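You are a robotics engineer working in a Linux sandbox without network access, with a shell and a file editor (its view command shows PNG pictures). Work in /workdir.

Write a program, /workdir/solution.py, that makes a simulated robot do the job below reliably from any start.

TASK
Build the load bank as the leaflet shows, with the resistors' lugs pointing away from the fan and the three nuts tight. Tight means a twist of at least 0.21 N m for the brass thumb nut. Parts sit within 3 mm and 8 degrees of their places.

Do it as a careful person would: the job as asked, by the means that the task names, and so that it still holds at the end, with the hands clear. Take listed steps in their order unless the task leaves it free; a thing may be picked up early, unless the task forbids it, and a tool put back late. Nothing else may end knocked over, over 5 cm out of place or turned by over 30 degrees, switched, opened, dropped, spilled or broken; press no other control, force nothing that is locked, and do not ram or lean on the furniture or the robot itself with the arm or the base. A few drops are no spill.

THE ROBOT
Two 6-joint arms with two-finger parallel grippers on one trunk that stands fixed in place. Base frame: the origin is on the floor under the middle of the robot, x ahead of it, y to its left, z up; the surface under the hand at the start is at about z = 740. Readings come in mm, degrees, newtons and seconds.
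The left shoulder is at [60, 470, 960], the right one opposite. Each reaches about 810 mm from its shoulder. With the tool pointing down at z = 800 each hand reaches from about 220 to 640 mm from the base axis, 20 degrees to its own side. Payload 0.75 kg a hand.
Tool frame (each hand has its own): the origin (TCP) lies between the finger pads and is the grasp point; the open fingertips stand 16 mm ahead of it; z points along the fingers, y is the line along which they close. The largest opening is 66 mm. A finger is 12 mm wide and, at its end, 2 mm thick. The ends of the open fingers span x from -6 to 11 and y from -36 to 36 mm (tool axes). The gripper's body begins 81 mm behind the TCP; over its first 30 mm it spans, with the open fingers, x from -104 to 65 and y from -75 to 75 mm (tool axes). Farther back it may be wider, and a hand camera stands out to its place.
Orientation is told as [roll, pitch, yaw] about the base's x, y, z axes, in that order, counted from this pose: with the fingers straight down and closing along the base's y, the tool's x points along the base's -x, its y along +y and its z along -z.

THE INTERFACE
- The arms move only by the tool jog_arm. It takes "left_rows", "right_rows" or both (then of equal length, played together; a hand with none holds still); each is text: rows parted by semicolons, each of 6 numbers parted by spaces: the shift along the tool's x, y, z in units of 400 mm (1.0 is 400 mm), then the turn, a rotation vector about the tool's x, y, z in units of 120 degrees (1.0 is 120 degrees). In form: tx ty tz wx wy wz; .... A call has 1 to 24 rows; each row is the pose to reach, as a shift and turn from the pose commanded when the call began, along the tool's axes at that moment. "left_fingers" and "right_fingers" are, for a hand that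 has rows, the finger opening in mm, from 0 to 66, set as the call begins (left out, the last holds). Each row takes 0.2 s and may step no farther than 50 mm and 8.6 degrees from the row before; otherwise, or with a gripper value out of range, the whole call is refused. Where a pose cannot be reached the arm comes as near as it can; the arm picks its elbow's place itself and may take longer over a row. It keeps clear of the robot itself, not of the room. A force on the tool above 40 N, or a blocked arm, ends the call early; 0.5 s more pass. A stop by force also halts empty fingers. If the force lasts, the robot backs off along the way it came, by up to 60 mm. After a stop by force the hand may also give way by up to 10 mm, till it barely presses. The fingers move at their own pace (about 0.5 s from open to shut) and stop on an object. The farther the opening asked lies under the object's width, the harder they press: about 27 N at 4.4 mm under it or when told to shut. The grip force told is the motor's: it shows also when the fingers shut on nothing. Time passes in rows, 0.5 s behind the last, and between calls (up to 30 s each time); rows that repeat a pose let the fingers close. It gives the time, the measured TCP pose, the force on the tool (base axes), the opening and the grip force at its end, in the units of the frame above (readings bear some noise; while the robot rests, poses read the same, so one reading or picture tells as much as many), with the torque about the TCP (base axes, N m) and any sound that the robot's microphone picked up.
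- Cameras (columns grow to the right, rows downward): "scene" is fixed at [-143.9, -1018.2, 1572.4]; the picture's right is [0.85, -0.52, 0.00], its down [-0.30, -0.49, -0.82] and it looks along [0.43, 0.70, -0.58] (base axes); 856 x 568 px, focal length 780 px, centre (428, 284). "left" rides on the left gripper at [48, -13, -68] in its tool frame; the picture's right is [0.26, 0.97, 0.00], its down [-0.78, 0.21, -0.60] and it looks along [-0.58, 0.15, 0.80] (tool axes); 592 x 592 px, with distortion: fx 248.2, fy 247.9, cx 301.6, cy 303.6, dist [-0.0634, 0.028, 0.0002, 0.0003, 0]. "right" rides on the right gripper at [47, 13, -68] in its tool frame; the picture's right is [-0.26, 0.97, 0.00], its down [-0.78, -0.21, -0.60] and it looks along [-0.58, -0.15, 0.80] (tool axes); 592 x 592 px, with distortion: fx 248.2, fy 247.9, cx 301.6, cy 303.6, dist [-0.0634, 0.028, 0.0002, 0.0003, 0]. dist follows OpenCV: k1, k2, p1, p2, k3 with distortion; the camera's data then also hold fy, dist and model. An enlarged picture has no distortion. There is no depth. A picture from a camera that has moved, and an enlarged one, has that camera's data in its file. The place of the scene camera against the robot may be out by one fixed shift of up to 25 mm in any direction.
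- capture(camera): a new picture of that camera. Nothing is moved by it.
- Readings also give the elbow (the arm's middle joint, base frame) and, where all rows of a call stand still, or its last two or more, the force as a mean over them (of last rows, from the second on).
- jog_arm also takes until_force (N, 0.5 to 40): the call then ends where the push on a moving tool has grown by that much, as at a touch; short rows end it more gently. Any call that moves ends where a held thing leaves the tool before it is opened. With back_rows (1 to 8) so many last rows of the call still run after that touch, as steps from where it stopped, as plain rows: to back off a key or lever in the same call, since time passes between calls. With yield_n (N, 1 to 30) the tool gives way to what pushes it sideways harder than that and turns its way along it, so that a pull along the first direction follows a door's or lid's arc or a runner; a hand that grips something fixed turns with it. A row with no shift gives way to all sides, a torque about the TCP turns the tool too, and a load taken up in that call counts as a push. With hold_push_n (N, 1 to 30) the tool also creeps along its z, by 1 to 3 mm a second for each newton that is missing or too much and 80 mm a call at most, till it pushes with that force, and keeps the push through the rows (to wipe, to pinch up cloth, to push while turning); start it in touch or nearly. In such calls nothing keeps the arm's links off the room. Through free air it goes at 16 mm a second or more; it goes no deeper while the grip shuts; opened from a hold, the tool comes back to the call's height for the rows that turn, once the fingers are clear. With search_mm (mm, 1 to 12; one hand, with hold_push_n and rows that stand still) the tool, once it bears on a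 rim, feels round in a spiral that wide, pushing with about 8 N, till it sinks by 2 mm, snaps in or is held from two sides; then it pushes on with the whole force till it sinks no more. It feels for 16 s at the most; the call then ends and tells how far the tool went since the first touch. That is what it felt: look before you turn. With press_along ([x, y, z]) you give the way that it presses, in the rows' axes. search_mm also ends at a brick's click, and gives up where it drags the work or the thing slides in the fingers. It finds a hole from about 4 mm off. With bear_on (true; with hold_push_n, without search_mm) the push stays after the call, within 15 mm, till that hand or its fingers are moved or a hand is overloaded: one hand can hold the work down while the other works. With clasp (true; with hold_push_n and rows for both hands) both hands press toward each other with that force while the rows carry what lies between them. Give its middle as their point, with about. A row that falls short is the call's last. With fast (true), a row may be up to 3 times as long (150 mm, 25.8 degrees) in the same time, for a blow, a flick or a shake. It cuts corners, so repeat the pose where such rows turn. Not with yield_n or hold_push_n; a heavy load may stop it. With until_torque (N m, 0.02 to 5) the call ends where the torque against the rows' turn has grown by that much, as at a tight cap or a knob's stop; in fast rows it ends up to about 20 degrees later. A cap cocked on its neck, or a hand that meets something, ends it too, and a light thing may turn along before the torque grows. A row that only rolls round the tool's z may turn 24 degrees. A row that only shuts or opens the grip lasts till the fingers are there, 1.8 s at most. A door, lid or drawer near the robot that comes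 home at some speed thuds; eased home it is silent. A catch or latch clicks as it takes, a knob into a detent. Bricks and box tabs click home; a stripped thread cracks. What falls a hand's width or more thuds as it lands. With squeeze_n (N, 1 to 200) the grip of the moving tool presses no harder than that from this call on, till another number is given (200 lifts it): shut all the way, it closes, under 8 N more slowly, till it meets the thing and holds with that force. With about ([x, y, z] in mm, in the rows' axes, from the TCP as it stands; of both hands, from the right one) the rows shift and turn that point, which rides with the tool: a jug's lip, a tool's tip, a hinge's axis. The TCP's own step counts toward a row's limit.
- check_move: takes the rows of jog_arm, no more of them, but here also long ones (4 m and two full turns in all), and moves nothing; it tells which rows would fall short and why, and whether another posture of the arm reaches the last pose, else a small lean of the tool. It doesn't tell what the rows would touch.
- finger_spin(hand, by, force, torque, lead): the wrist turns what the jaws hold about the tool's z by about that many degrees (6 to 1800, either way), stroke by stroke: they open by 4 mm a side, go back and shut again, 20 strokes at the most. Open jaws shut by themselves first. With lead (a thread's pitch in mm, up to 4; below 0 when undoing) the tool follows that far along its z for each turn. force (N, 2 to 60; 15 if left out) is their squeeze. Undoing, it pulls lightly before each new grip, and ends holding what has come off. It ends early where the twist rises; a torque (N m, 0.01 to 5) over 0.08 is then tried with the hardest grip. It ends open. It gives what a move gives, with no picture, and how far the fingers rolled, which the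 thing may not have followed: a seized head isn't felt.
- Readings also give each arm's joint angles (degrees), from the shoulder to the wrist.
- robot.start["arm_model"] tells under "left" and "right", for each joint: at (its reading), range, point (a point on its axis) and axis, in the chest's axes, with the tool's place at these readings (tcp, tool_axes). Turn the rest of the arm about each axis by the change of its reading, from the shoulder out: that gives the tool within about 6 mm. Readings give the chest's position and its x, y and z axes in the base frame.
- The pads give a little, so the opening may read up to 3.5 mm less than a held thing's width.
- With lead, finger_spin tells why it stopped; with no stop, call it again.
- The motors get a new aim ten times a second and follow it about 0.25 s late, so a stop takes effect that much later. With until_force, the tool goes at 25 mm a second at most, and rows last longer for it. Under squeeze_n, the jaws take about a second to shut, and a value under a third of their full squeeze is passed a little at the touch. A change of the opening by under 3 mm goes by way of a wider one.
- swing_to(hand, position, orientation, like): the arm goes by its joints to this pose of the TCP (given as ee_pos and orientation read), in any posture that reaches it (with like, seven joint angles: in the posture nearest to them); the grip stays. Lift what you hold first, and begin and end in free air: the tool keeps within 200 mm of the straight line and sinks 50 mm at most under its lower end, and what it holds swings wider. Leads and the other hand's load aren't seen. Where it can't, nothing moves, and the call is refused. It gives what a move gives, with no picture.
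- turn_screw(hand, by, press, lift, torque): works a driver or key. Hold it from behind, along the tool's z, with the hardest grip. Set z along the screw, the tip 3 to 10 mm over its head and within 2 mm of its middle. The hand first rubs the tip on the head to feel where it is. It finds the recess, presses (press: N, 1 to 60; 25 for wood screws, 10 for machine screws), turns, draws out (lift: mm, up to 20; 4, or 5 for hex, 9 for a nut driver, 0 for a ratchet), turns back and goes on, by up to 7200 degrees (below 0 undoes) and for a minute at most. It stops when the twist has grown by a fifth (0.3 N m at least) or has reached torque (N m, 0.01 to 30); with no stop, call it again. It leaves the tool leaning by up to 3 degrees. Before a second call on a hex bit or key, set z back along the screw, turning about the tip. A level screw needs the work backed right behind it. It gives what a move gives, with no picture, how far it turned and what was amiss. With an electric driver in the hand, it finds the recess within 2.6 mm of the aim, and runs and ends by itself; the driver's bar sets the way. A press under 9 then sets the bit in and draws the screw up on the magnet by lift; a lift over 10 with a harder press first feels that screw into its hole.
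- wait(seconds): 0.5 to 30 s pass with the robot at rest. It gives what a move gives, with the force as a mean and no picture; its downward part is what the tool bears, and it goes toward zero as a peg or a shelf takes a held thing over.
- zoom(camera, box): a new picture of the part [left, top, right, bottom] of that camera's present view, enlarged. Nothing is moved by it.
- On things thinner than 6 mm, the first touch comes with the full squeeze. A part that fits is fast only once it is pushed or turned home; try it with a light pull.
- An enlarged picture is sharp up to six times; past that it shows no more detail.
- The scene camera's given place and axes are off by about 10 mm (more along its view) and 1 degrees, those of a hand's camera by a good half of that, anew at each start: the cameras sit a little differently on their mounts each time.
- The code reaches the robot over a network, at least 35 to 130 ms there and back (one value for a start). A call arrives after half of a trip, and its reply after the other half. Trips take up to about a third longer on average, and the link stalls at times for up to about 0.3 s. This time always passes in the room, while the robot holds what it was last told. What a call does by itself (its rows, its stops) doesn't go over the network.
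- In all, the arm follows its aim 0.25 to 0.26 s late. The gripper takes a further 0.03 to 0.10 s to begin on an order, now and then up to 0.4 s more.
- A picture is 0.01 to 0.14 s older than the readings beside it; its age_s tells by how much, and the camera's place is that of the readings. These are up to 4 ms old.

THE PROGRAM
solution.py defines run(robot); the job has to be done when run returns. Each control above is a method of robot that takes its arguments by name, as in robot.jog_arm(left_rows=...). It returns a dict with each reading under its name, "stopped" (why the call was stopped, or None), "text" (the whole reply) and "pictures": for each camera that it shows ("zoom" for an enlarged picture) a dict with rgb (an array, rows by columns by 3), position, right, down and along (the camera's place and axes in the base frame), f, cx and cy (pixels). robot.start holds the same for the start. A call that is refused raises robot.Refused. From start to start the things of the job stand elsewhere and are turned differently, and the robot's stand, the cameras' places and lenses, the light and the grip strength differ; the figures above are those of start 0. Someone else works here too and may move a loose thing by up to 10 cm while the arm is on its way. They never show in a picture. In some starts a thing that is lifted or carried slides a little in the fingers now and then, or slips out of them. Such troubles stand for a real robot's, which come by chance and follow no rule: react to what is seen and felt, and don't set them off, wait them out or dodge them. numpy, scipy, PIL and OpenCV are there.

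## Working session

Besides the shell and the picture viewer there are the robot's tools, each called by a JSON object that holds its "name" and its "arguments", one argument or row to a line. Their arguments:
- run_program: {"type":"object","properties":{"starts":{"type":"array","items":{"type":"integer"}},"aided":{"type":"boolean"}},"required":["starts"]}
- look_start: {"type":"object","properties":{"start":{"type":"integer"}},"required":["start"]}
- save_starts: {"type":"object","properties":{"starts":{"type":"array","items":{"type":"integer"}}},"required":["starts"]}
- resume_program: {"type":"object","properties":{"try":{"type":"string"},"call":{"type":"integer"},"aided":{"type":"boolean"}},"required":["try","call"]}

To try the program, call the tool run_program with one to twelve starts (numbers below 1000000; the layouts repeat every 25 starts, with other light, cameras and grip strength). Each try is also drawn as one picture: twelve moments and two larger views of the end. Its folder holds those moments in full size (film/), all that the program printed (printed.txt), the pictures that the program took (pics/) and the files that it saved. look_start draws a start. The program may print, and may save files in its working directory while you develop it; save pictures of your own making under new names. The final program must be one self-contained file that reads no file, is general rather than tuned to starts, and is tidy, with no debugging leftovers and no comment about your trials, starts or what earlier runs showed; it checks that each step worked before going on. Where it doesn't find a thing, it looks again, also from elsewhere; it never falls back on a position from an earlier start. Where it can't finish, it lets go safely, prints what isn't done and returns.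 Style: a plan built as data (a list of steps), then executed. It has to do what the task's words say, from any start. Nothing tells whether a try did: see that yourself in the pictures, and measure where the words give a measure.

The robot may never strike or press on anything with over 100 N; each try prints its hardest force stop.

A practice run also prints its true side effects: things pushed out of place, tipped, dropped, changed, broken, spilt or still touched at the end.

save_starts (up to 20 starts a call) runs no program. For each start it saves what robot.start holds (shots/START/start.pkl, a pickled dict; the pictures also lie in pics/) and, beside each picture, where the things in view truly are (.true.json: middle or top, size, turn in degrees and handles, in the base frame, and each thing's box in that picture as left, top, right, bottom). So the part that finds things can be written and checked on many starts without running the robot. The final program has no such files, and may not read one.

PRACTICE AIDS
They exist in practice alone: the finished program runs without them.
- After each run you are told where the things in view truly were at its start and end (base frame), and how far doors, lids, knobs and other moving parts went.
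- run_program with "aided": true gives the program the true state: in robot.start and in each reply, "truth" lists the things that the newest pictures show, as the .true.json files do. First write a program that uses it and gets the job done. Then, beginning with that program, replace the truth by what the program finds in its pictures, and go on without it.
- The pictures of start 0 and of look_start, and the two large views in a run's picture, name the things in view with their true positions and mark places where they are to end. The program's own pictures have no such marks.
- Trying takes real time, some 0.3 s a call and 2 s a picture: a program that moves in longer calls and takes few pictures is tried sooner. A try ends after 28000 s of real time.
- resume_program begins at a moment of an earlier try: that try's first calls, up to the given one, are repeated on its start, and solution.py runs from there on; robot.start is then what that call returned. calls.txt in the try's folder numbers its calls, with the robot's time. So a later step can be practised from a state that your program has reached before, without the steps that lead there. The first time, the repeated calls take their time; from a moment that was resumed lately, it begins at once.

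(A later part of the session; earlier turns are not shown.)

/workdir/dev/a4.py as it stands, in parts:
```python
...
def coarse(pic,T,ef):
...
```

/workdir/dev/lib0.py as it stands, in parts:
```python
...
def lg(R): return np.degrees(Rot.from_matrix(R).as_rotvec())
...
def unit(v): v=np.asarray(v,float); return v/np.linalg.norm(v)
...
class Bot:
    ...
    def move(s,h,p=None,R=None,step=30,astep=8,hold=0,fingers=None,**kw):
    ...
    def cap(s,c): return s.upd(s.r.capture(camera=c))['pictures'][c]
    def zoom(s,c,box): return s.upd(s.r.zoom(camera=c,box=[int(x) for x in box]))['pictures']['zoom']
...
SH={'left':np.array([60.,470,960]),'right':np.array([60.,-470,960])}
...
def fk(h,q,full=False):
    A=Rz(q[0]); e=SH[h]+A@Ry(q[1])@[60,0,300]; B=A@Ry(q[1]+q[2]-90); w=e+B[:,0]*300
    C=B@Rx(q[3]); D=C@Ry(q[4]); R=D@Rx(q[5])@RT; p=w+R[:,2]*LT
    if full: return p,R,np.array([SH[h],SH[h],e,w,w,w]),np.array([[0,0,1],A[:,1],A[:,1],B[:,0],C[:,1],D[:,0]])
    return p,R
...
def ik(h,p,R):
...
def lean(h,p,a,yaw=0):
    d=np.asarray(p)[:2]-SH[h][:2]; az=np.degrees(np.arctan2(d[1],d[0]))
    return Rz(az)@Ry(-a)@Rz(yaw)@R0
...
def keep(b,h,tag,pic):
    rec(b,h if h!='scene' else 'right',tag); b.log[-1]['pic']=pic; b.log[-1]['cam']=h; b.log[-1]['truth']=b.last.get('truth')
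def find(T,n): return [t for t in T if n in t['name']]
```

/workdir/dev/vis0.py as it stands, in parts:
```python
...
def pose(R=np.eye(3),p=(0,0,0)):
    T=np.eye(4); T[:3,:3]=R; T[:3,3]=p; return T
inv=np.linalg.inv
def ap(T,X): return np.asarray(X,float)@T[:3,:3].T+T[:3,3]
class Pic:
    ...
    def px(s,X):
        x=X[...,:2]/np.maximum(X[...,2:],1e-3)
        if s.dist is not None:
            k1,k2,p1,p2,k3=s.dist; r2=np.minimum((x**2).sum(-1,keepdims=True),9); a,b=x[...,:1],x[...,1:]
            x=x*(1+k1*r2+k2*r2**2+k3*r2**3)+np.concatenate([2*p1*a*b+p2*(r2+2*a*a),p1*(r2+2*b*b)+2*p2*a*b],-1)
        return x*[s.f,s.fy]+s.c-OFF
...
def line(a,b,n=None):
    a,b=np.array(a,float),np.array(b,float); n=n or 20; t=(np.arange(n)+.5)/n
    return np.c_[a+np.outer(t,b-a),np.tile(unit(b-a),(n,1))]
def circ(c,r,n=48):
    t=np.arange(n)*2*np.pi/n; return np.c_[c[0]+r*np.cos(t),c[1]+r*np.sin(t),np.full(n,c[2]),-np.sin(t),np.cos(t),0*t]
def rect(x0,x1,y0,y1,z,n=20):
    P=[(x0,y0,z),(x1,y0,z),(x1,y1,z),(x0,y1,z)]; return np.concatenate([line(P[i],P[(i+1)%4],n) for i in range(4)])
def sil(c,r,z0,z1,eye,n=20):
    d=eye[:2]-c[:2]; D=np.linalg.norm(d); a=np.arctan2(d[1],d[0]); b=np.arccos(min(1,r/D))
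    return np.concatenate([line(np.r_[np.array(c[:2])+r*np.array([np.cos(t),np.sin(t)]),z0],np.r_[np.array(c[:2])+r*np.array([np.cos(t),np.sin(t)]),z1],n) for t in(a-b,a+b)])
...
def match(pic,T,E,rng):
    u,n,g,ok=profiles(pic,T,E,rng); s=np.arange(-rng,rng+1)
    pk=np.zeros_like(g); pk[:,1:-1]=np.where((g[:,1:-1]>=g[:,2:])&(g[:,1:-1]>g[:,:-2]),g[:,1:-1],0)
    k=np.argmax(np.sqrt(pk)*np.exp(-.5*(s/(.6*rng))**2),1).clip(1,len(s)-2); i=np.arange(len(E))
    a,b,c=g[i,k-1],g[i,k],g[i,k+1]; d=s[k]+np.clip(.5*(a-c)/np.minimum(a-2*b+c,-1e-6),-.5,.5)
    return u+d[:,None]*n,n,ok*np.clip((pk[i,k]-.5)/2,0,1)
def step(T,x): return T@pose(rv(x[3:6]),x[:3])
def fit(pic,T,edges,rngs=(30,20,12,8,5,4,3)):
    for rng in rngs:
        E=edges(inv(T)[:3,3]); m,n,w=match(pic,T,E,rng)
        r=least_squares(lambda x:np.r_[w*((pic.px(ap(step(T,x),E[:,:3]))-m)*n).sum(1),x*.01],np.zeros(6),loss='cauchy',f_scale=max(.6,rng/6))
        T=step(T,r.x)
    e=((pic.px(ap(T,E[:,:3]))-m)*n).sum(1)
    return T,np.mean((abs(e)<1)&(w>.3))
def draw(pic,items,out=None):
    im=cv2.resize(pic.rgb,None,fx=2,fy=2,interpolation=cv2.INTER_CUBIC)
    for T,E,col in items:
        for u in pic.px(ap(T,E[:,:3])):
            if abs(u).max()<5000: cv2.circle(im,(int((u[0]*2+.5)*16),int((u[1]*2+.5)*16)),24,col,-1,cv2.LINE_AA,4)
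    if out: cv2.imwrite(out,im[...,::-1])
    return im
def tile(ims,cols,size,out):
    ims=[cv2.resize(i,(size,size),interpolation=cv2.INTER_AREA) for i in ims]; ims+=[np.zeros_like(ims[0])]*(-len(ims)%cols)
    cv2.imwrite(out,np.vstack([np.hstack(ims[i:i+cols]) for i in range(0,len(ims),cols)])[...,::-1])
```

View /workdir/pics/m.png

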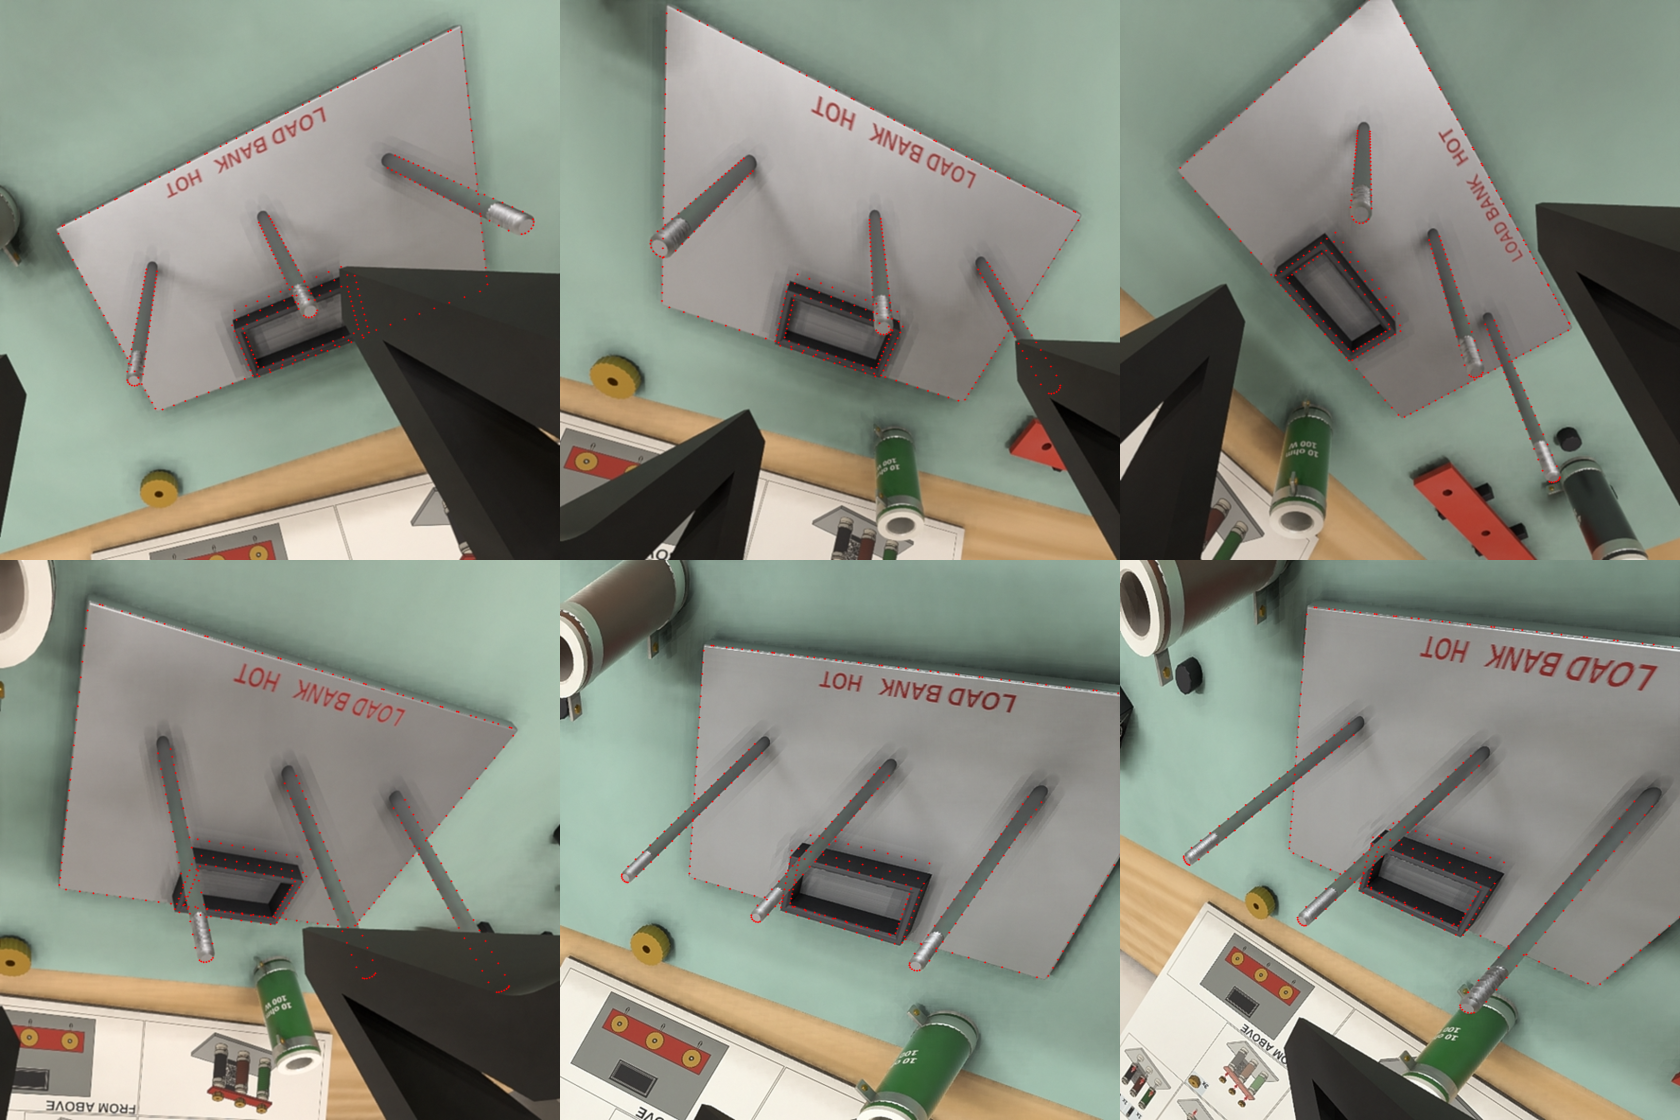

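```bash
cd /workdir
cd dev; cat > e4.py <<'E'
def run(robot):
    b=Bot(robot); T=robot.start['truth']; t0=time.time()
    B=np.array(find(T,'bank base')[0]['centre']); B[2]=800
    def go(h,p,a,yaw=0):
        R=lean(h,p,a,yaw)
        while ik(h,np.array(p,float)+[5,0,0],R) is None: a+=3; R=lean(h,p,a,yaw)
        b.move(h,p,R,step=48,astep=8.4,hold=1)
    go('left',[330,300,1060],0,40)
    for h in('right','left'):
        s=1 if h=='right' else -1
        go(h,[400,-200*s,1060],0,-40*s); keep(b,h,'survey',b.cap(h))
        go(h,[330,-250*s,980],-10,-40*s)
        for w in(66,44,22):
            b.move(h,fingers=w,hold=2); keep(b,h,'finger',b.zoom(h,[130,160,470,500]))
        b.move(h,fingers=66,hold=1)
        if (h=='right')==(B[1]<-20):
            p=B+[-50,-30*s,150]; d=p[:2]-SH[h][:2]; p[:2]=SH[h][:2]+unit(d)*min(np.linalg.norm(d),550)
            for yaw in(-120,-60,0,60,120,0):
                go(h,p,0,yaw); keep(b,h,'roll',b.zoom(h,[80,0,520,440]))
            q0=ik(h,*b.cmd[h])
            for j in(0,3,4,5):
                for d in(2,-2):
                    q=q0.copy(); q[j]+=d; b.move(h,*fk(h,q)); b.move(h,*fk(h,q0)); keep(b,h,f'play{j}',b.zoom(h,[130,0,470,340]))
        go(h,[330,-300*s,1060],0,-40*s)
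    pickle.dump(b.log,open('log.pkl','wb'))
E
cat lib0.py e4.py > ../solution.py
```

```text
(no output)
```

{"name": "run_program", "arguments": {
  "starts": [2,3,5,6,8],
  "aided": true
}}

```text
start 2: the program ran to its end; ended at 51 s after 59 calls; force stops 0; side effects: none; picture: runs/007_start2/film.png
truly, at the start (base frame, mm): ceramic bush middle [304.0, -83.0, 748.0], turned -160.0 degrees; ceramic bush middle [395.0, -170.0, 758.0], turned 180.0 degrees; green resistor middle [655.0, 73.0, 793.0], turned -18.0 degrees; ceramic bush middle [327.0, 330.0, 756.0], turned -129.0 degrees; ceramic bush middle [395.0, -230.0, 758.0], turned 180.0 degrees; brown resistor middle [444.0, -268.0, 793.0], turned 8.0 degrees; ceramic bush middle [656.0, 292.0, 756.0], turned 36.0 degrees; ceramic bush middle [395.0, -290.0, 758.0], turned 180.0 degrees; black resistor middle [336.0, 263.0, 793.0], turned 83.0 degrees; red tie bar middle [595.0, 260.0, 763.0], turned -90.0 degrees; cooling fan middle [549.0, -254.0, 778.0], turned -90.0 degrees; brass thumb nut middle [402.0, 26.0, 755.0], turned -174.0 degrees; brass thumb nut middle [502.0, -139.0, 755.0], turned -12.0 degrees; brass thumb nut middle [313.0, 31.0, 752.0], turned 78.0 degrees; load bank kit board middle [495.0, 10.0, 750.0], turned -90.0 degrees; load bank base middle [520.0, 10.0, 818.0], turned -90.0 degrees
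truly, at the end (base frame, mm): ceramic bush middle [304.0, -83.0, 748.0], turned -160.0 degrees; ceramic bush middle [395.0, -170.0, 758.0], turned 180.0 degrees; green resistor middle [655.0, 73.0, 793.0], turned -18.0 degrees; ceramic bush middle [327.0, 330.0, 756.0], turned -129.0 degrees; ceramic bush middle [395.0, -230.0, 758.0], turned 180.0 degrees; brown resistor middle [444.0, -268.0, 793.0], turned 8.0 degrees; ceramic bush middle [656.0, 292.0, 756.0], turned 36.0 degrees; ceramic bush middle [395.0, -290.0, 758.0], turned 180.0 degrees; black resistor middle [336.0, 263.0, 793.0], turned 83.0 degrees; red tie bar middle [595.0, 260.0, 763.0], turned -90.0 degrees; cooling fan middle [549.0, -254.0, 778.0], turned -90.0 degrees; brass thumb nut middle [402.0, 26.0, 755.0], turned -174.0 degrees; brass thumb nut middle [502.0, -139.0, 755.0], turned -12.0 degrees; brass thumb nut middle [313.0, 31.0, 752.0], turned 78.0 degrees

start 3: the program ran to its end; ended at 50 s after 59 calls; force stops 0; side effects: none; picture: runs/007_start3/film.png
truly, at the start (base frame, mm): ceramic bush middle [596.0, -52.0, 756.0], turned -128.0 degrees; ceramic bush middle [345.0, -220.0, 758.0], turned 180.0 degrees; green resistor middle [403.0, 127.0, 793.0], turned -33.0 degrees; ceramic bush middle [423.0, 322.0, 756.0], turned 122.0 degrees; ceramic bush middle [345.0, -280.0, 758.0], turned 180.0 degrees; brown resistor middle [313.0, -431.0, 793.0], turned 6.0 degrees; ceramic bush middle [497.0, 150.0, 756.0], turned 179.0 degrees; ceramic bush middle [345.0, -340.0, 758.0], turned 180.0 degrees; black resistor middle [605.0, 77.0, 793.0], turned 145.0 degrees; red tie bar middle [545.0, 210.0, 763.0], turned -90.0 degrees; cooling fan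 middle [599.0, -217.0, 778.0], turned -63.0 degrees; brass thumb nut middle [293.0, 46.0, 755.0], turned -26.0 degrees; brass thumb nut middle [608.0, 143.0, 755.0], turned -62.0 degrees; brass thumb nut middle [287.0, -306.0, 755.0], turned -177.0 degrees; load bank kit board middle [445.0, -40.0, 750.0], turned -90.0 degrees; load bank base middle [470.0, -40.0, 818.0], turned -90.0 degrees
truly, at the end (base frame, mm): ceramic bush middle [596.0, -52.0, 756.0], turned -128.0 degrees; ceramic bush middle [345.0, -220.0, 758.0], turned 180.0 degrees; green resistor middle [403.0, 127.0, 793.0], turned -33.0 degrees; ceramic bush middle [423.0, 322.0, 756.0], turned 122.0 degrees; ceramic bush middle [345.0, -280.0, 758.0], turned 180.0 degrees; brown resistor middle [313.0, -431.0, 793.0], turned 6.0 degrees; ceramic bush middle [497.0, 150.0, 756.0], turned 179.0 degrees; ceramic bush middle [345.0, -340.0, 758.0], turned 180.0 degrees; black resistor middle [605.0, 77.0, 793.0], turned 145.0 degrees; red tie bar middle [545.0, 210.0, 763.0], turned -90.0 degrees; cooling fan middle [599.0, -217.0, 778.0], turned -63.0 degrees; brass thumb nut middle [293.0, 46.0, 755.0], turned -26.0 degrees; brass thumb nut middle [608.0, 143.0, 755.0], turned -62.0 degrees; brass thumb nut middle [287.0, -306.0, 755.0], turned -177.0 degrees; load bank base middle [470.0, -40.0, 818.0], turned -90.0 degrees; load bank kit board middle [445.0, -40.0, 750.0], turned -90.0 degrees

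start 5: the program ran to its end; ended at 50 s after 59 calls; force stops 0; side effects: none; picture: runs/007_start5/film.png
truly, at the start (base frame, mm): ceramic bush middle [494.0, 26.0, 756.0], turned 157.0 degrees; ceramic bush middle [345.0, -320.0, 758.0], turned 180.0 degrees; green resistor middle [407.0, 241.0, 793.0], turned 157.0 degrees; ceramic bush middle [319.0, 138.0, 756.0], turned 65.0 degrees; ceramic bush middle [345.0, -380.0, 758.0], turned 180.0 degrees; brown resistor middle [308.0, -260.0, 793.0], turned -115.0 degrees; ceramic bush middle [350.0, 197.0, 756.0], turned -105.0 degrees; ceramic bush middle [345.0, -440.0, 758.0], turned 180.0 degrees; black resistor middle [607.0, 46.0, 793.0], turned 94.0 degrees; red tie bar middle [545.0, 110.0, 763.0], turned -90.0 degrees; cooling fan middle [501.0, -293.0, 778.0], turned -138.0 degrees; brass thumb nut middle [277.0, 54.0, 755.0], turned -167.0 degrees; brass thumb nut middle [601.0, -230.0, 755.0], turned -125.0 degrees; brass thumb nut middle [499.0, -435.0, 755.0], turned -9.0 degrees; load bank kit board middle [445.0, -140.0, 750.0], turned -90.0 degrees; load bank base middle [470.0, -140.0, 818.0], turned -90.0 degrees
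truly, at the end (base frame, mm): ceramic bush middle [494.0, 26.0, 756.0], turned 157.0 degrees; ceramic bush middle [345.0, -320.0, 758.0], turned 180.0 degrees; green resistor middle [407.0, 241.0, 793.0], turned 157.0 degrees; ceramic bush middle [319.0, 138.0, 756.0], turned 65.0 degrees; ceramic bush middle [345.0, -380.0, 758.0], turned 180.0 degrees; brown resistor middle [308.0, -260.0, 793.0], turned -115.0 degrees; ceramic bush middle [350.0, 197.0, 756.0], turned -105.0 degrees; ceramic bush middle [345.0, -440.0, 758.0], turned 180.0 degrees; black resistor middle [607.0, 46.0, 793.0], turned 94.0 degrees; red tie bar middle [545.0, 110.0, 763.0], turned -90.0 degrees; cooling fan middle [501.0, -293.0, 778.0], turned -138.0 degrees; brass thumb nut middle [277.0, 54.0, 755.0], turned -167.0 degrees; brass thumb nut middle [601.0, -230.0, 755.0], turned -125.0 degrees; brass thumb nut middle [499.0, -435.0, 755.0], turned -9.0 degrees; load bank base middle [470.0, -140.0, 818.0], turned -90.0 degrees; load bank kit board middle [445.0, -140.0, 750.0], turned -90.0 degrees

start 6: the program ran to its end; ended at 56 s after 59 calls; force stops 0; side effects: none; picture: runs/007_start6/film.png
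truly, at the start (base frame, mm): ceramic bush middle [643.0, 100.0, 756.0], turned -2.0 degrees; ceramic bush middle [395.0, -320.0, 758.0], turned 180.0 degrees; green resistor middle [630.0, -119.0, 793.0], turned 108.0 degrees; ceramic bush middle [301.0, 166.0, 748.0], turned 158.0 degrees; ceramic bush middle [395.0, -380.0, 758.0], turned 180.0 degrees; brown resistor middle [480.0, -506.0, 793.0], turned -172.0 degrees; ceramic bush middle [392.0, -31.0, 756.0], turned -128.0 degrees; ceramic bush middle [395.0, -440.0, 758.0], turned 180.0 degrees; black resistor middle [428.0, 91.0, 793.0], turned 82.0 degrees; red tie bar middle [595.0, 110.0, 763.0], turned -90.0 degrees; cooling fan middle [587.0, -470.0, 778.0], turned 177.0 degrees; brass thumb nut middle [657.0, -188.0, 755.0], turned 128.0 degrees; brass thumb nut middle [299.0, -287.0, 754.0], turned 84.0 degrees; brass thumb nut middle [390.0, -118.0, 755.0], turned -70.0 degrees; load bank kit board middle [495.0, -140.0, 750.0], turned -90.0 degrees; load bank base middle [520.0, -140.0, 818.0], turned -90.0 degrees
truly, at the end (base frame, mm): ceramic bush middle [643.0, 100.0, 756.0], turned -2.0 degrees; ceramic bush middle [395.0, -320.0, 758.0], turned 180.0 degrees; green resistor middle [630.0, -119.0, 793.0], turned 108.0 degrees; ceramic bush middle [301.0, 166.0, 748.0], turned 158.0 degrees; ceramic bush middle [395.0, -380.0, 758.0], turned 180.0 degrees; brown resistor middle [480.0, -506.0, 793.0], turned -172.0 degrees; ceramic bush middle [392.0, -31.0, 756.0], turned -128.0 degrees; ceramic bush middle [395.0, -440.0, 758.0], turned 180.0 degrees; black resistor middle [428.0, 91.0, 793.0], turned 82.0 degrees; red tie bar middle [595.0, 110.0, 763.0], turned -90.0 degrees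; cooling fan middle [587.0, -470.0, 778.0], turned 177.0 degrees; brass thumb nut middle [657.0, -188.0, 755.0], turned 128.0 degrees; brass thumb nut middle [299.0, -287.0, 754.0], turned 84.0 degrees; brass thumb nut middle [390.0, -118.0, 755.0], turned -70.0 degrees; load bank kit board middle [495.0, -140.0, 750.0], turned -90.0 degrees; load bank base middle [520.0, -140.0, 818.0], turned -90.0 degrees

start 8: the program ran to its end; ended at 53 s after 59 calls; force stops 0; side effects: none; picture: runs/007_start8/film.png
truly, at the start (base frame, mm): ceramic bush middle [516.0, 169.0, 756.0], turned -32.0 degrees; ceramic bush middle [395.0, -370.0, 758.0], turned 180.0 degrees; green resistor middle [400.0, 141.0, 793.0], turned -98.0 degrees; ceramic bush middle [659.0, -140.0, 756.0], turned 27.0 degrees; ceramic bush middle [395.0, -430.0, 758.0], turned 180.0 degrees; brown resistor middle [566.0, -452.0, 793.0], turned -61.0 degrees; ceramic bush middle [458.0, 120.0, 756.0], turned 46.0 degrees; ceramic bush middle [395.0, -490.0, 758.0], turned 180.0 degrees; black resistor middle [333.0, 45.0, 793.0], turned -65.0 degrees; red tie bar middle [595.0, 60.0, 763.0], turned -90.0 degrees; cooling fan middle [378.0, -295.0, 778.0], turned -152.0 degrees; brass thumb nut middle [422.0, -58.0, 755.0], turned 78.0 degrees; brass thumb nut middle [411.0, 15.0, 755.0], turned 78.0 degrees; brass thumb nut middle [668.0, -69.0, 755.0], turned -100.0 degrees; load bank kit board middle [495.0, -190.0, 750.0], turned -90.0 degrees; load bank base middle [520.0, -190.0, 818.0], turned -90.0 degrees
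truly, at the end (base frame, mm): ceramic bush middle [516.0, 169.0, 756.0], turned -32.0 degrees; ceramic bush middle [395.0, -370.0, 758.0], turned 180.0 degrees; green resistor middle [400.0, 141.0, 793.0], turned -98.0 degrees; ceramic bush middle [659.0, -140.0, 756.0], turned 27.0 degrees; ceramic bush middle [395.0, -430.0, 758.0], turned 180.0 degrees; brown resistor middle [566.0, -452.0, 793.0], turned -61.0 degrees; ceramic bush middle [458.0, 120.0, 756.0], turned 46.0 degrees; ceramic bush middle [395.0, -490.0, 758.0], turned 180.0 degrees; black resistor middle [333.0, 45.0, 793.0], turned -65.0 degrees; red tie bar middle [595.0, 60.0, 763.0], turned -90.0 degrees; cooling fan middle [378.0, -295.0, 778.0], turned -152.0 degrees; brass thumb nut middle [422.0, -58.0, 755.0], turned 78.0 degrees; brass thumb nut middle [411.0, 15.0, 755.0], turned 78.0 degrees; brass thumb nut middle [668.0, -69.0, 755.0], turned -100.0 degrees; load bank kit board middle [495.0, -190.0, 750.0], turned -90.0 degrees; load bank base middle [520.0, -190.0, 818.0], turned -90.0 degrees
```

```bash
cd /workdir/dev; cat > a5.py <<'E'
from vis0 import *
L=pickle.load(open('../runs/007_start5/log.pkl','rb'))
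F=[e for e in L if e['tag']=='finger']
print([(e['h'],e['w']) for e in F])
ims=[]
for e in F[:3]:
    im=(255*(e['pic']['rgb']/255.)**.6).astype(np.uint8).copy()
    for k in range(0,592,50):
        cv2.line(im,(k,0),(k,6),(255,255,0)); cv2.line(im,(0,k),(6,k),(255,255,0))
    ims.append(im)
tile(ims,3,592,'../pics/m.png')
E
python3 a5.py
```

```text
[('right', 65.8), ('right', 44.0), ('right', 22.0), ('left', 65.8), ('left', 43.9), ('left', 22.0)]
```

View /workdir/pics/m.png

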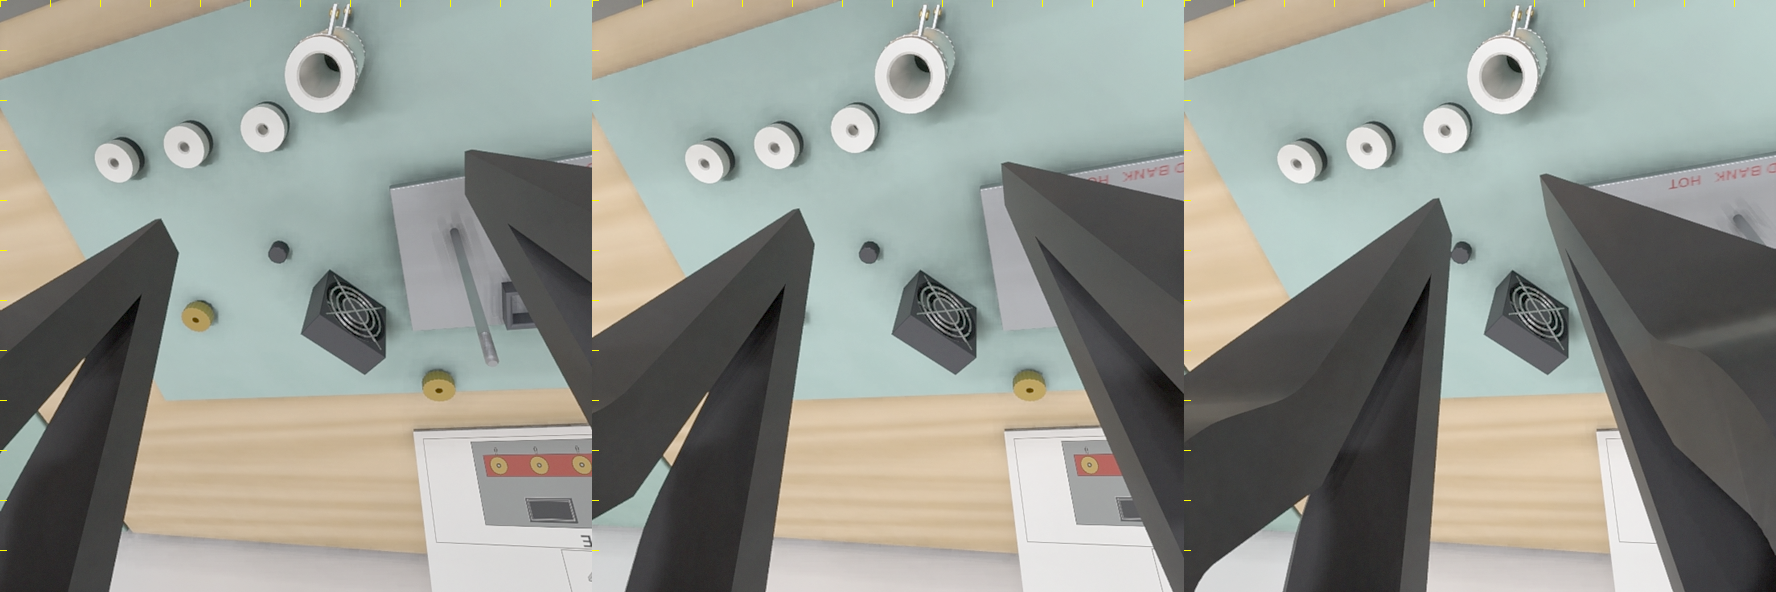

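```bash
cd /workdir/dev; cat > a6.py <<'E'
from vis0 import *
from a4 import coarse
import json
def finger_edges(w,F):
    # F: xC,xD,zC,zD,tipthick,xA,yA,xE,yE,y0
    xC,xD,zC,zD,tt,xA,yA,xE,yE,y0=F; E=[]
    for s in(-1,1):
        y=lambda d:s*(w/2+y0+d)
        E+=[line((xC,y(tt),zC),(xA,y(yA),-15),20),line((xC,y(0),zC),(xD,y(0),zD),10),line((xD,y(0),zD),(xE,y(yE),-15),20)]
    return np.concatenate(E)
F=np.array([6,-6,16,16,1.5,15,9,-14,1,0.])
def search(p,T,E):
    g=cv2.GaussianBlur(p.lab[...,0],(0,0),2.5); gx=cv2.Sobel(g,-1,1,0)/8; gy=cv2.Sobel(g,-1,0,1)/8
    D=np.mgrid[-12:12.1:1,-12:12.1:1,-12:12.1:1.5].reshape(3,-1).T
    X=ap(T,E[:,:3])[None]+D[:,None]; u=p.px(X); t=p.px(X+.01*E[:,3:6]@T[:3,:3].T)-u; t/=np.linalg.norm(t,axis=2,keepdims=True); u=u.astype(np.float32)
    a=cv2.remap(gx,u[...,0],u[...,1],1)*t[...,1]-cv2.remap(gy,u[...,0],u[...,1],1)*t[...,0]
    return pose(p=D[np.tanh(abs(a)/3).mean(1).argmax()])@T
if __name__=='__main__':
  S=[]
  for st in(2,3,5,6,8):
    L=pickle.load(open(f'../runs/007_start{st}/log.pkl','rb'))
    for h in('right','left'):
        es=[e for e in L if e['tag']=='finger' and e['h']==h]; P=[Pic(e['pic']) for e in es]
        M=inv(pose(es[0]['pose'][1],es[0]['pose'][0]))@P[0].T
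        S.append(dict(st=st,h=h,P=P,w=[e['w'] for e in es],M=M,T=search(P[0],inv(M),finger_edges(es[0]['w'],F))))
  for rng in(25,16,10,6,4,3):
    Ms=[[match(p,s['T'],finger_edges(w,F),rng) for p,w in zip(s['P'],s['w'])] for s in S]
    def res(x):
        R=[]
        for i,(s,ms) in enumerate(zip(S,Ms)):
            T=step(s['T'],x[10+6*i:16+6*i])
            for p,w,(m,n,k) in zip(s['P'],s['w'],ms): R.append(k*((p.px(ap(T,finger_edges(w,x[:10])[:,:3]))-m)*n).sum(1))
            D=inv(s['M'])@inv(T); R.append(np.r_[D[:3,3]/4,lg(D[:3,:3])/.4])
        return np.concatenate(R)
    r=least_squares(res,np.r_[F,np.zeros(6*len(S))],loss='soft_l1',f_scale=max(1,rng/5),max_nfev=8); F=r.x[:10]
    for i,s in enumerate(S): s['T']=step(s['T'],r.x[10+6*i:16+6*i])
    print(F,np.median(abs(r.fun)))
  for s in S: C=inv(s['T']); print(s['st'],s['h'],'given',s['M'][:3,3],lg(s['M'][:3,:3]),'fit',C[:3,3],'drot',lg(C[:3,:3]@s['M'][:3,:3].T))
  pickle.dump({(s['st'],s['h']):inv(s['T']) for s in S},open('mounts.pkl','wb'))
  tile([draw(s['P'][k],[(s['T'],finger_edges(s['w'][k],F),(255,0,0))]) for s,k in((S[0],0),(S[3],1),(S[5],2))],3,592,'../pics/m.png')
E
time python3 a6.py
```

```text
[  7.44  -2.47  17.72  15.67   1.57  14.93  13.62 -13.82   3.04   0.12] 0.26691048067750706
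[  7.67  -2.24  16.71  16.62   1.83  14.15  15.45 -13.58   3.12  -0.  ] 0.15661366162168472
[  7.68  -2.22  16.44  16.45   1.95  14.03  15.66 -13.47   3.1   -0.01] 0.12677991246036474
[  7.65  -2.23  16.3   16.29   1.98  13.99  15.62 -13.38   3.08  -0.02] 0.12165526188327046
[  7.64  -2.23  16.26  16.24   1.99  13.97  15.63 -13.39   3.09  -0.02] 0.12184595354445973
[  7.64  -2.23  16.25  16.24   1.99  13.97  15.63 -13.38   3.09  -0.02] 0.11883823870701538
2 right given [ 47.18  12.29 -67.57] [-25.56 -33.29 100.91] fit [ 47.79  11.95 -69.97] drot [-0.14 -0.02 -0.24]
2 left given [ 48.15 -12.52 -68.02] [-31.13 -23.95  72.55] fit [ 52.23 -12.85 -71.53] drot [ 0.14  0.22 -0.37]
3 right given [ 47.22  12.93 -67.54] [-25.71 -33.28 100.71] fit [ 47.71  12.72 -69.51] drot [ 0.72 -0.41  0.11]
3 left given [ 47.12 -13.04 -67.99] [-31.18 -23.85  72.45] fit [ 53.62 -15.65 -75.43] drot [ 0.16 -0.3   0.33]
5 right given [ 47.58  13.01 -67.54] [-25.75 -33.45 100.7 ] fit [ 48.26   9.76 -62.52] drot [ 0.39  0.39 -0.66]
5 left given [ 46.89 -12.87 -68.11] [-31.2  -24.04  72.35] fit [ 49.46 -16.53 -72.39] drot [-1.03 -0.36  0.11]
6 right given [ 47.4   12.28 -67.4 ] [-25.59 -33.49 100.73] fit [ 43.36  16.87 -67.88] drot [-0.05  0.11 -0.34]
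6 left given [ 47.96 -12.23 -67.93] [-31.11 -24.05  72.43] fit [ 41.7  -10.1  -63.46] drot [-0.37 -0.02 -0.  ]
8 right given [ 47.29  12.62 -67.3 ] [-25.81 -33.32 100.75] fit [ 44.34  18.14 -62.25] drot [0.42 0.02 0.12]
8 left given [ 47.68 -13.31 -67.76] [-31.23 -23.85  72.4 ] fit [ 46.42 -18.89 -65.21] drot [-0.17  0.18 -0.84]
real	0m10.476s
user	0m13.195s
sys	0m0.326s
```

View /workdir/pics/m.png

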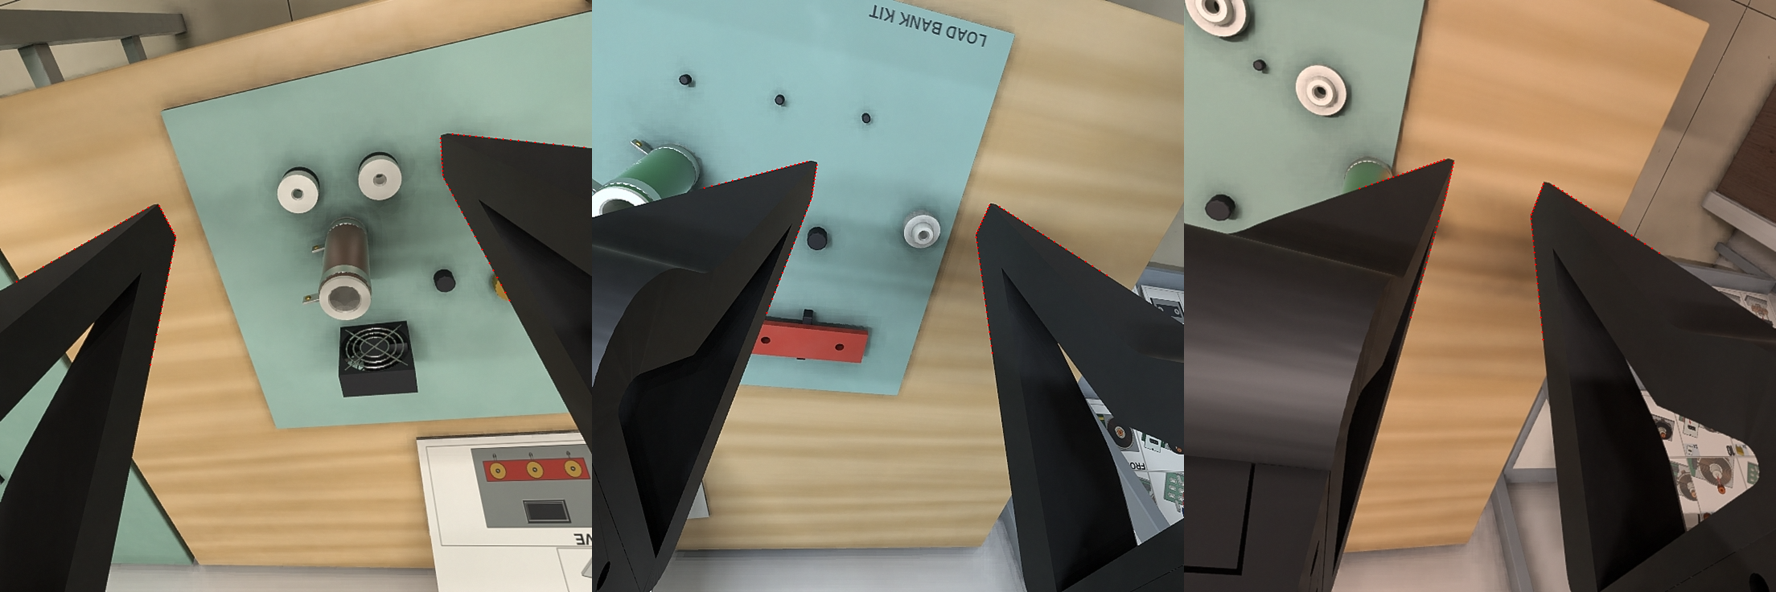

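```bash
cd /workdir/dev; cat > a7.py <<'E'
from vis0 import *
from a4 import coarse
def base_edges(eye,G):
    px,py_,rx,x0,x1,py,ph,wall,rr,hh=G
    E=[rect(-px,px,-py_,py_,0,25),rect(x0+wall,x1-wall,-py+wall,py-wall,ph,10),line((x1,-py,ph),(x1,py,ph),10),line((x0,-py,0),(x0,py,0),10)]
    for s in(-1,1): z=0 if eye[1]*s>py else ph; E.append(line((x0,s*py,z),(x1,s*py,z),10))
    for j in(-1,0,1):
        c=np.array([rx,j*65,hh]); E.append(sil(c,rr,5,128,eye,20)); C=circ(c,rr-.5,16); d=unit((eye-c)[:2]); E.append(C[np.argsort((C[:,:2]-c[:2])@d)[:7]])
    return np.concatenate(E)
G=np.array([64.6,104.6,-25,20,60,35,12,5,3.,130])
mounts=pickle.load(open('mounts.pkl','rb')); BB={2:(520,10),3:(470,-40),5:(470,-140),6:(520,-140),8:(520,-190)}
out=[]
for st in BB:
    L=pickle.load(open(f'../runs/007_start{st}/log.pkl','rb')); B=pose(p=BB[st]+(758,)); corr=None
    for e in L:
        if e['tag'][:4] in('roll','play'):
            p=Pic(e['pic']); tool=pose(e['pose'][1],e['pose'][0]); M=mounts[st,e['h']]; ef=lambda eye:base_edges(eye,G)
            T0=inv(tool@M)@B
            T,q=fit(p,coarse(p,T0,ef),ef,(14,12,8,8,5,4,3))
            out.append([p,T,q,st,e,tool,M,B])
for it in range(3):
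    good=[o for o in out if o[2]>.5]
    Ms=[match(o[0],o[1],base_edges(inv(o[1])[:3,3],G),[10,6,4][it]) for o in good]
    def res(g):
        R=[]
        for (p,T,*_),(m,n,w) in zip(good,Ms):
            E=base_edges(inv(T)[:3,3],g); f=lambda x:w*((p.px(ap(step(T,x),E[:,:3]))-m)*n).sum(1)
            r=f(np.zeros(6)); J=np.array([(f(d*.01)-r)/.01 for d in np.eye(6)]).T; W=1/np.sqrt(1+(r/1.5)**2); x=np.linalg.lstsq(J*W[:,None],-r*W,rcond=None)[0]; R.append(r+J@x)
        return np.concatenate(R)
    G=least_squares(res,G,loss='cauchy',f_scale=1,diff_step=1e-3,max_nfev=10).x; print(G)
    for o in out: o[1:3]=fit(o[0],o[1],lambda eye:base_edges(eye,G),(5,4,3))
for p,T,q,st,e,tool,M,B in out:
    true=B@inv(T)@inv(M); D=inv(tool)@true
    if st in(2,5,8): print(st,e['h'],e['tag'],'q%.2f'%q,'dp',true[:3,3]-tool[:3,3],'rot world',lg(true[:3,:3]@tool[:3,:3].T))
tile([draw(o[0],[(o[1],base_edges(inv(o[1])[:3,3],G),(255,0,0))]) for o in (out[2],out[36],out[60])],3,592,'../pics/m.png')
E
time python3 a7.py
```

```text
[ 64.61 104.52 -24.84  19.95  59.39  35.4   12.19   4.58   2.95 129.99]
[ 64.56 104.44 -24.75  20.02  59.35  35.44  12.07   4.5    2.95 129.84]
[ 64.55 104.42 -24.75  19.7   59.17  35.37  12.47   4.6    2.95 129.8 ]
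2 left roll q0.80 dp [2.73 5.34 1.3 ] rot world [ 1.27  1.34 -2.52]
2 left roll q0.85 dp [2.04 5.54 0.69] rot world [ 1.28  1.34 -2.59]
2 left roll q0.89 dp [1.65 4.93 1.02] rot world [ 1.33  1.27 -2.6 ]
2 left roll q0.70 dp [1.61 4.74 1.16] rot world [ 1.27  1.26 -2.57]
2 left roll q0.62 dp [2.26 4.09 1.39] rot world [ 1.35  1.3  -2.53]
2 left roll q0.89 dp [1.96 5.03 1.1 ] rot world [ 1.34  1.28 -2.63]
2 left play0 q0.76 dp [1.93 5.23 0.6 ] rot world [ 1.27  1.2  -2.68]
2 left play0 q0.75 dp [1.81 5.17 0.75] rot world [ 1.29  1.22 -2.58]
2 left play3 q0.74 dp [2.08 5.14 0.8 ] rot world [ 1.28  1.35 -2.62]
2 left play3 q0.77 dp [2.06 5.2  1.08] rot world [ 1.28  1.34 -2.64]
2 left play4 q0.75 dp [2.08 4.99 0.97] rot world [ 1.32  1.34 -2.6 ]
2 left play4 q0.76 dp [1.96 5.18 0.67] rot world [ 1.29  1.26 -2.61]
2 left play5 q0.75 dp [2.1  5.03 0.85] rot world [ 1.3   1.28 -2.62]
2 left play5 q0.75 dp [2.13 5.13 0.87] rot world [ 1.3   1.3  -2.62]
5 right roll q0.72 dp [ 1.66  0.71 -0.36] rot world [-1.63 -0.49 -0.15]
5 right roll q0.85 dp [ 0.97 -0.09 -0.38] rot world [-1.46 -0.42 -0.17]
5 right roll q0.87 dp [ 1.05 -0.64 -0.59] rot world [-1.49 -0.43 -0.18]
5 right roll q0.94 dp [ 1.42 -1.22 -0.69] rot world [-1.47 -0.42 -0.18]
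5 right roll q0.90 dp [ 2.45 -0.46 -0.48] rot world [-1.73 -0.27 -0.13]
5 right roll q0.86 dp [ 1.03 -0.35 -0.44] rot world [-1.49 -0.38 -0.13]
5 right play0 q0.87 dp [ 0.96 -0.47 -0.7 ] rot world [-1.53 -0.46 -0.2 ]
5 right play0 q0.87 dp [ 0.81 -0.32 -0.44] rot world [-1.5  -0.39 -0.16]
5 right play3 q0.84 dp [ 0.84 -0.45 -0.45] rot world [-1.54 -0.46 -0.12]
5 right play3 q0.86 dp [ 0.89 -0.57 -0.58] rot world [-1.5  -0.4  -0.24]
5 right play4 q0.83 dp [ 0.75 -0.49 -0.56] rot world [-1.46 -0.45 -0.21]
5 right play4 q0.85 dp [ 0.6  -0.64 -0.49] rot world [-1.49 -0.34 -0.21]
5 right play5 q0.85 dp [ 0.78 -0.45 -0.55] rot world [-1.57 -0.41 -0.16]
5 right play5 q0.85 dp [ 0.79 -0.44 -0.47] rot world [-1.52 -0.42 -0.16]
8 right roll q0.71 dp [ 0.61 -0.58  1.28] rot world [0.13 1.47 0.03]
8 right roll q0.84 dp [ 0.3  -1.18  1.07] rot world [0.09 1.47 0.05]
8 right roll q0.72 dp [-0.27 -1.56  0.66] rot world [-0.01  1.13  0.  ]
8 right roll q0.92 dp [ 0.45 -2.26  0.48] rot world [ 0.15  1.1  -0.05]
8 right roll q0.83 dp [ 1.46 -1.89  0.47] rot world [0.21 1.31 0.12]
8 right roll q0.73 dp [-0.5  -1.53  0.36] rot world [-0.07  1.08  0.04]
8 right play0 q0.70 dp [ 0.07 -1.96  0.46] rot world [-0.04  1.26 -0.02]
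8 right play0 q0.69 dp [-0.21 -1.4   0.44] rot world [-0.01  1.19 -0.01]
8 right play3 q0.72 dp [-0.14 -1.8   0.51] rot world [-0.03  1.22 -0.03]
8 right play3 q0.69 dp [-0.1  -1.36  0.64] rot world [ 0.1   1.26 -0.05]
8 right play4 q0.71 dp [-0.19 -1.6   0.49] rot world [ 0.    1.2  -0.01]
8 right play4 q0.70 dp [-0.23 -1.83  0.34] rot world [-0.04  1.26 -0.03]
8 right play5 q0.69 dp [-0.13 -1.73  0.6 ] rot world [-0.05  1.25  0.05]
8 right play5 q0.71 dp [-0.14 -1.72  0.54] rot world [-0.04  1.27  0.02]
real	1m3.306s
user	1m6.297s
sys	0m4.338s
```

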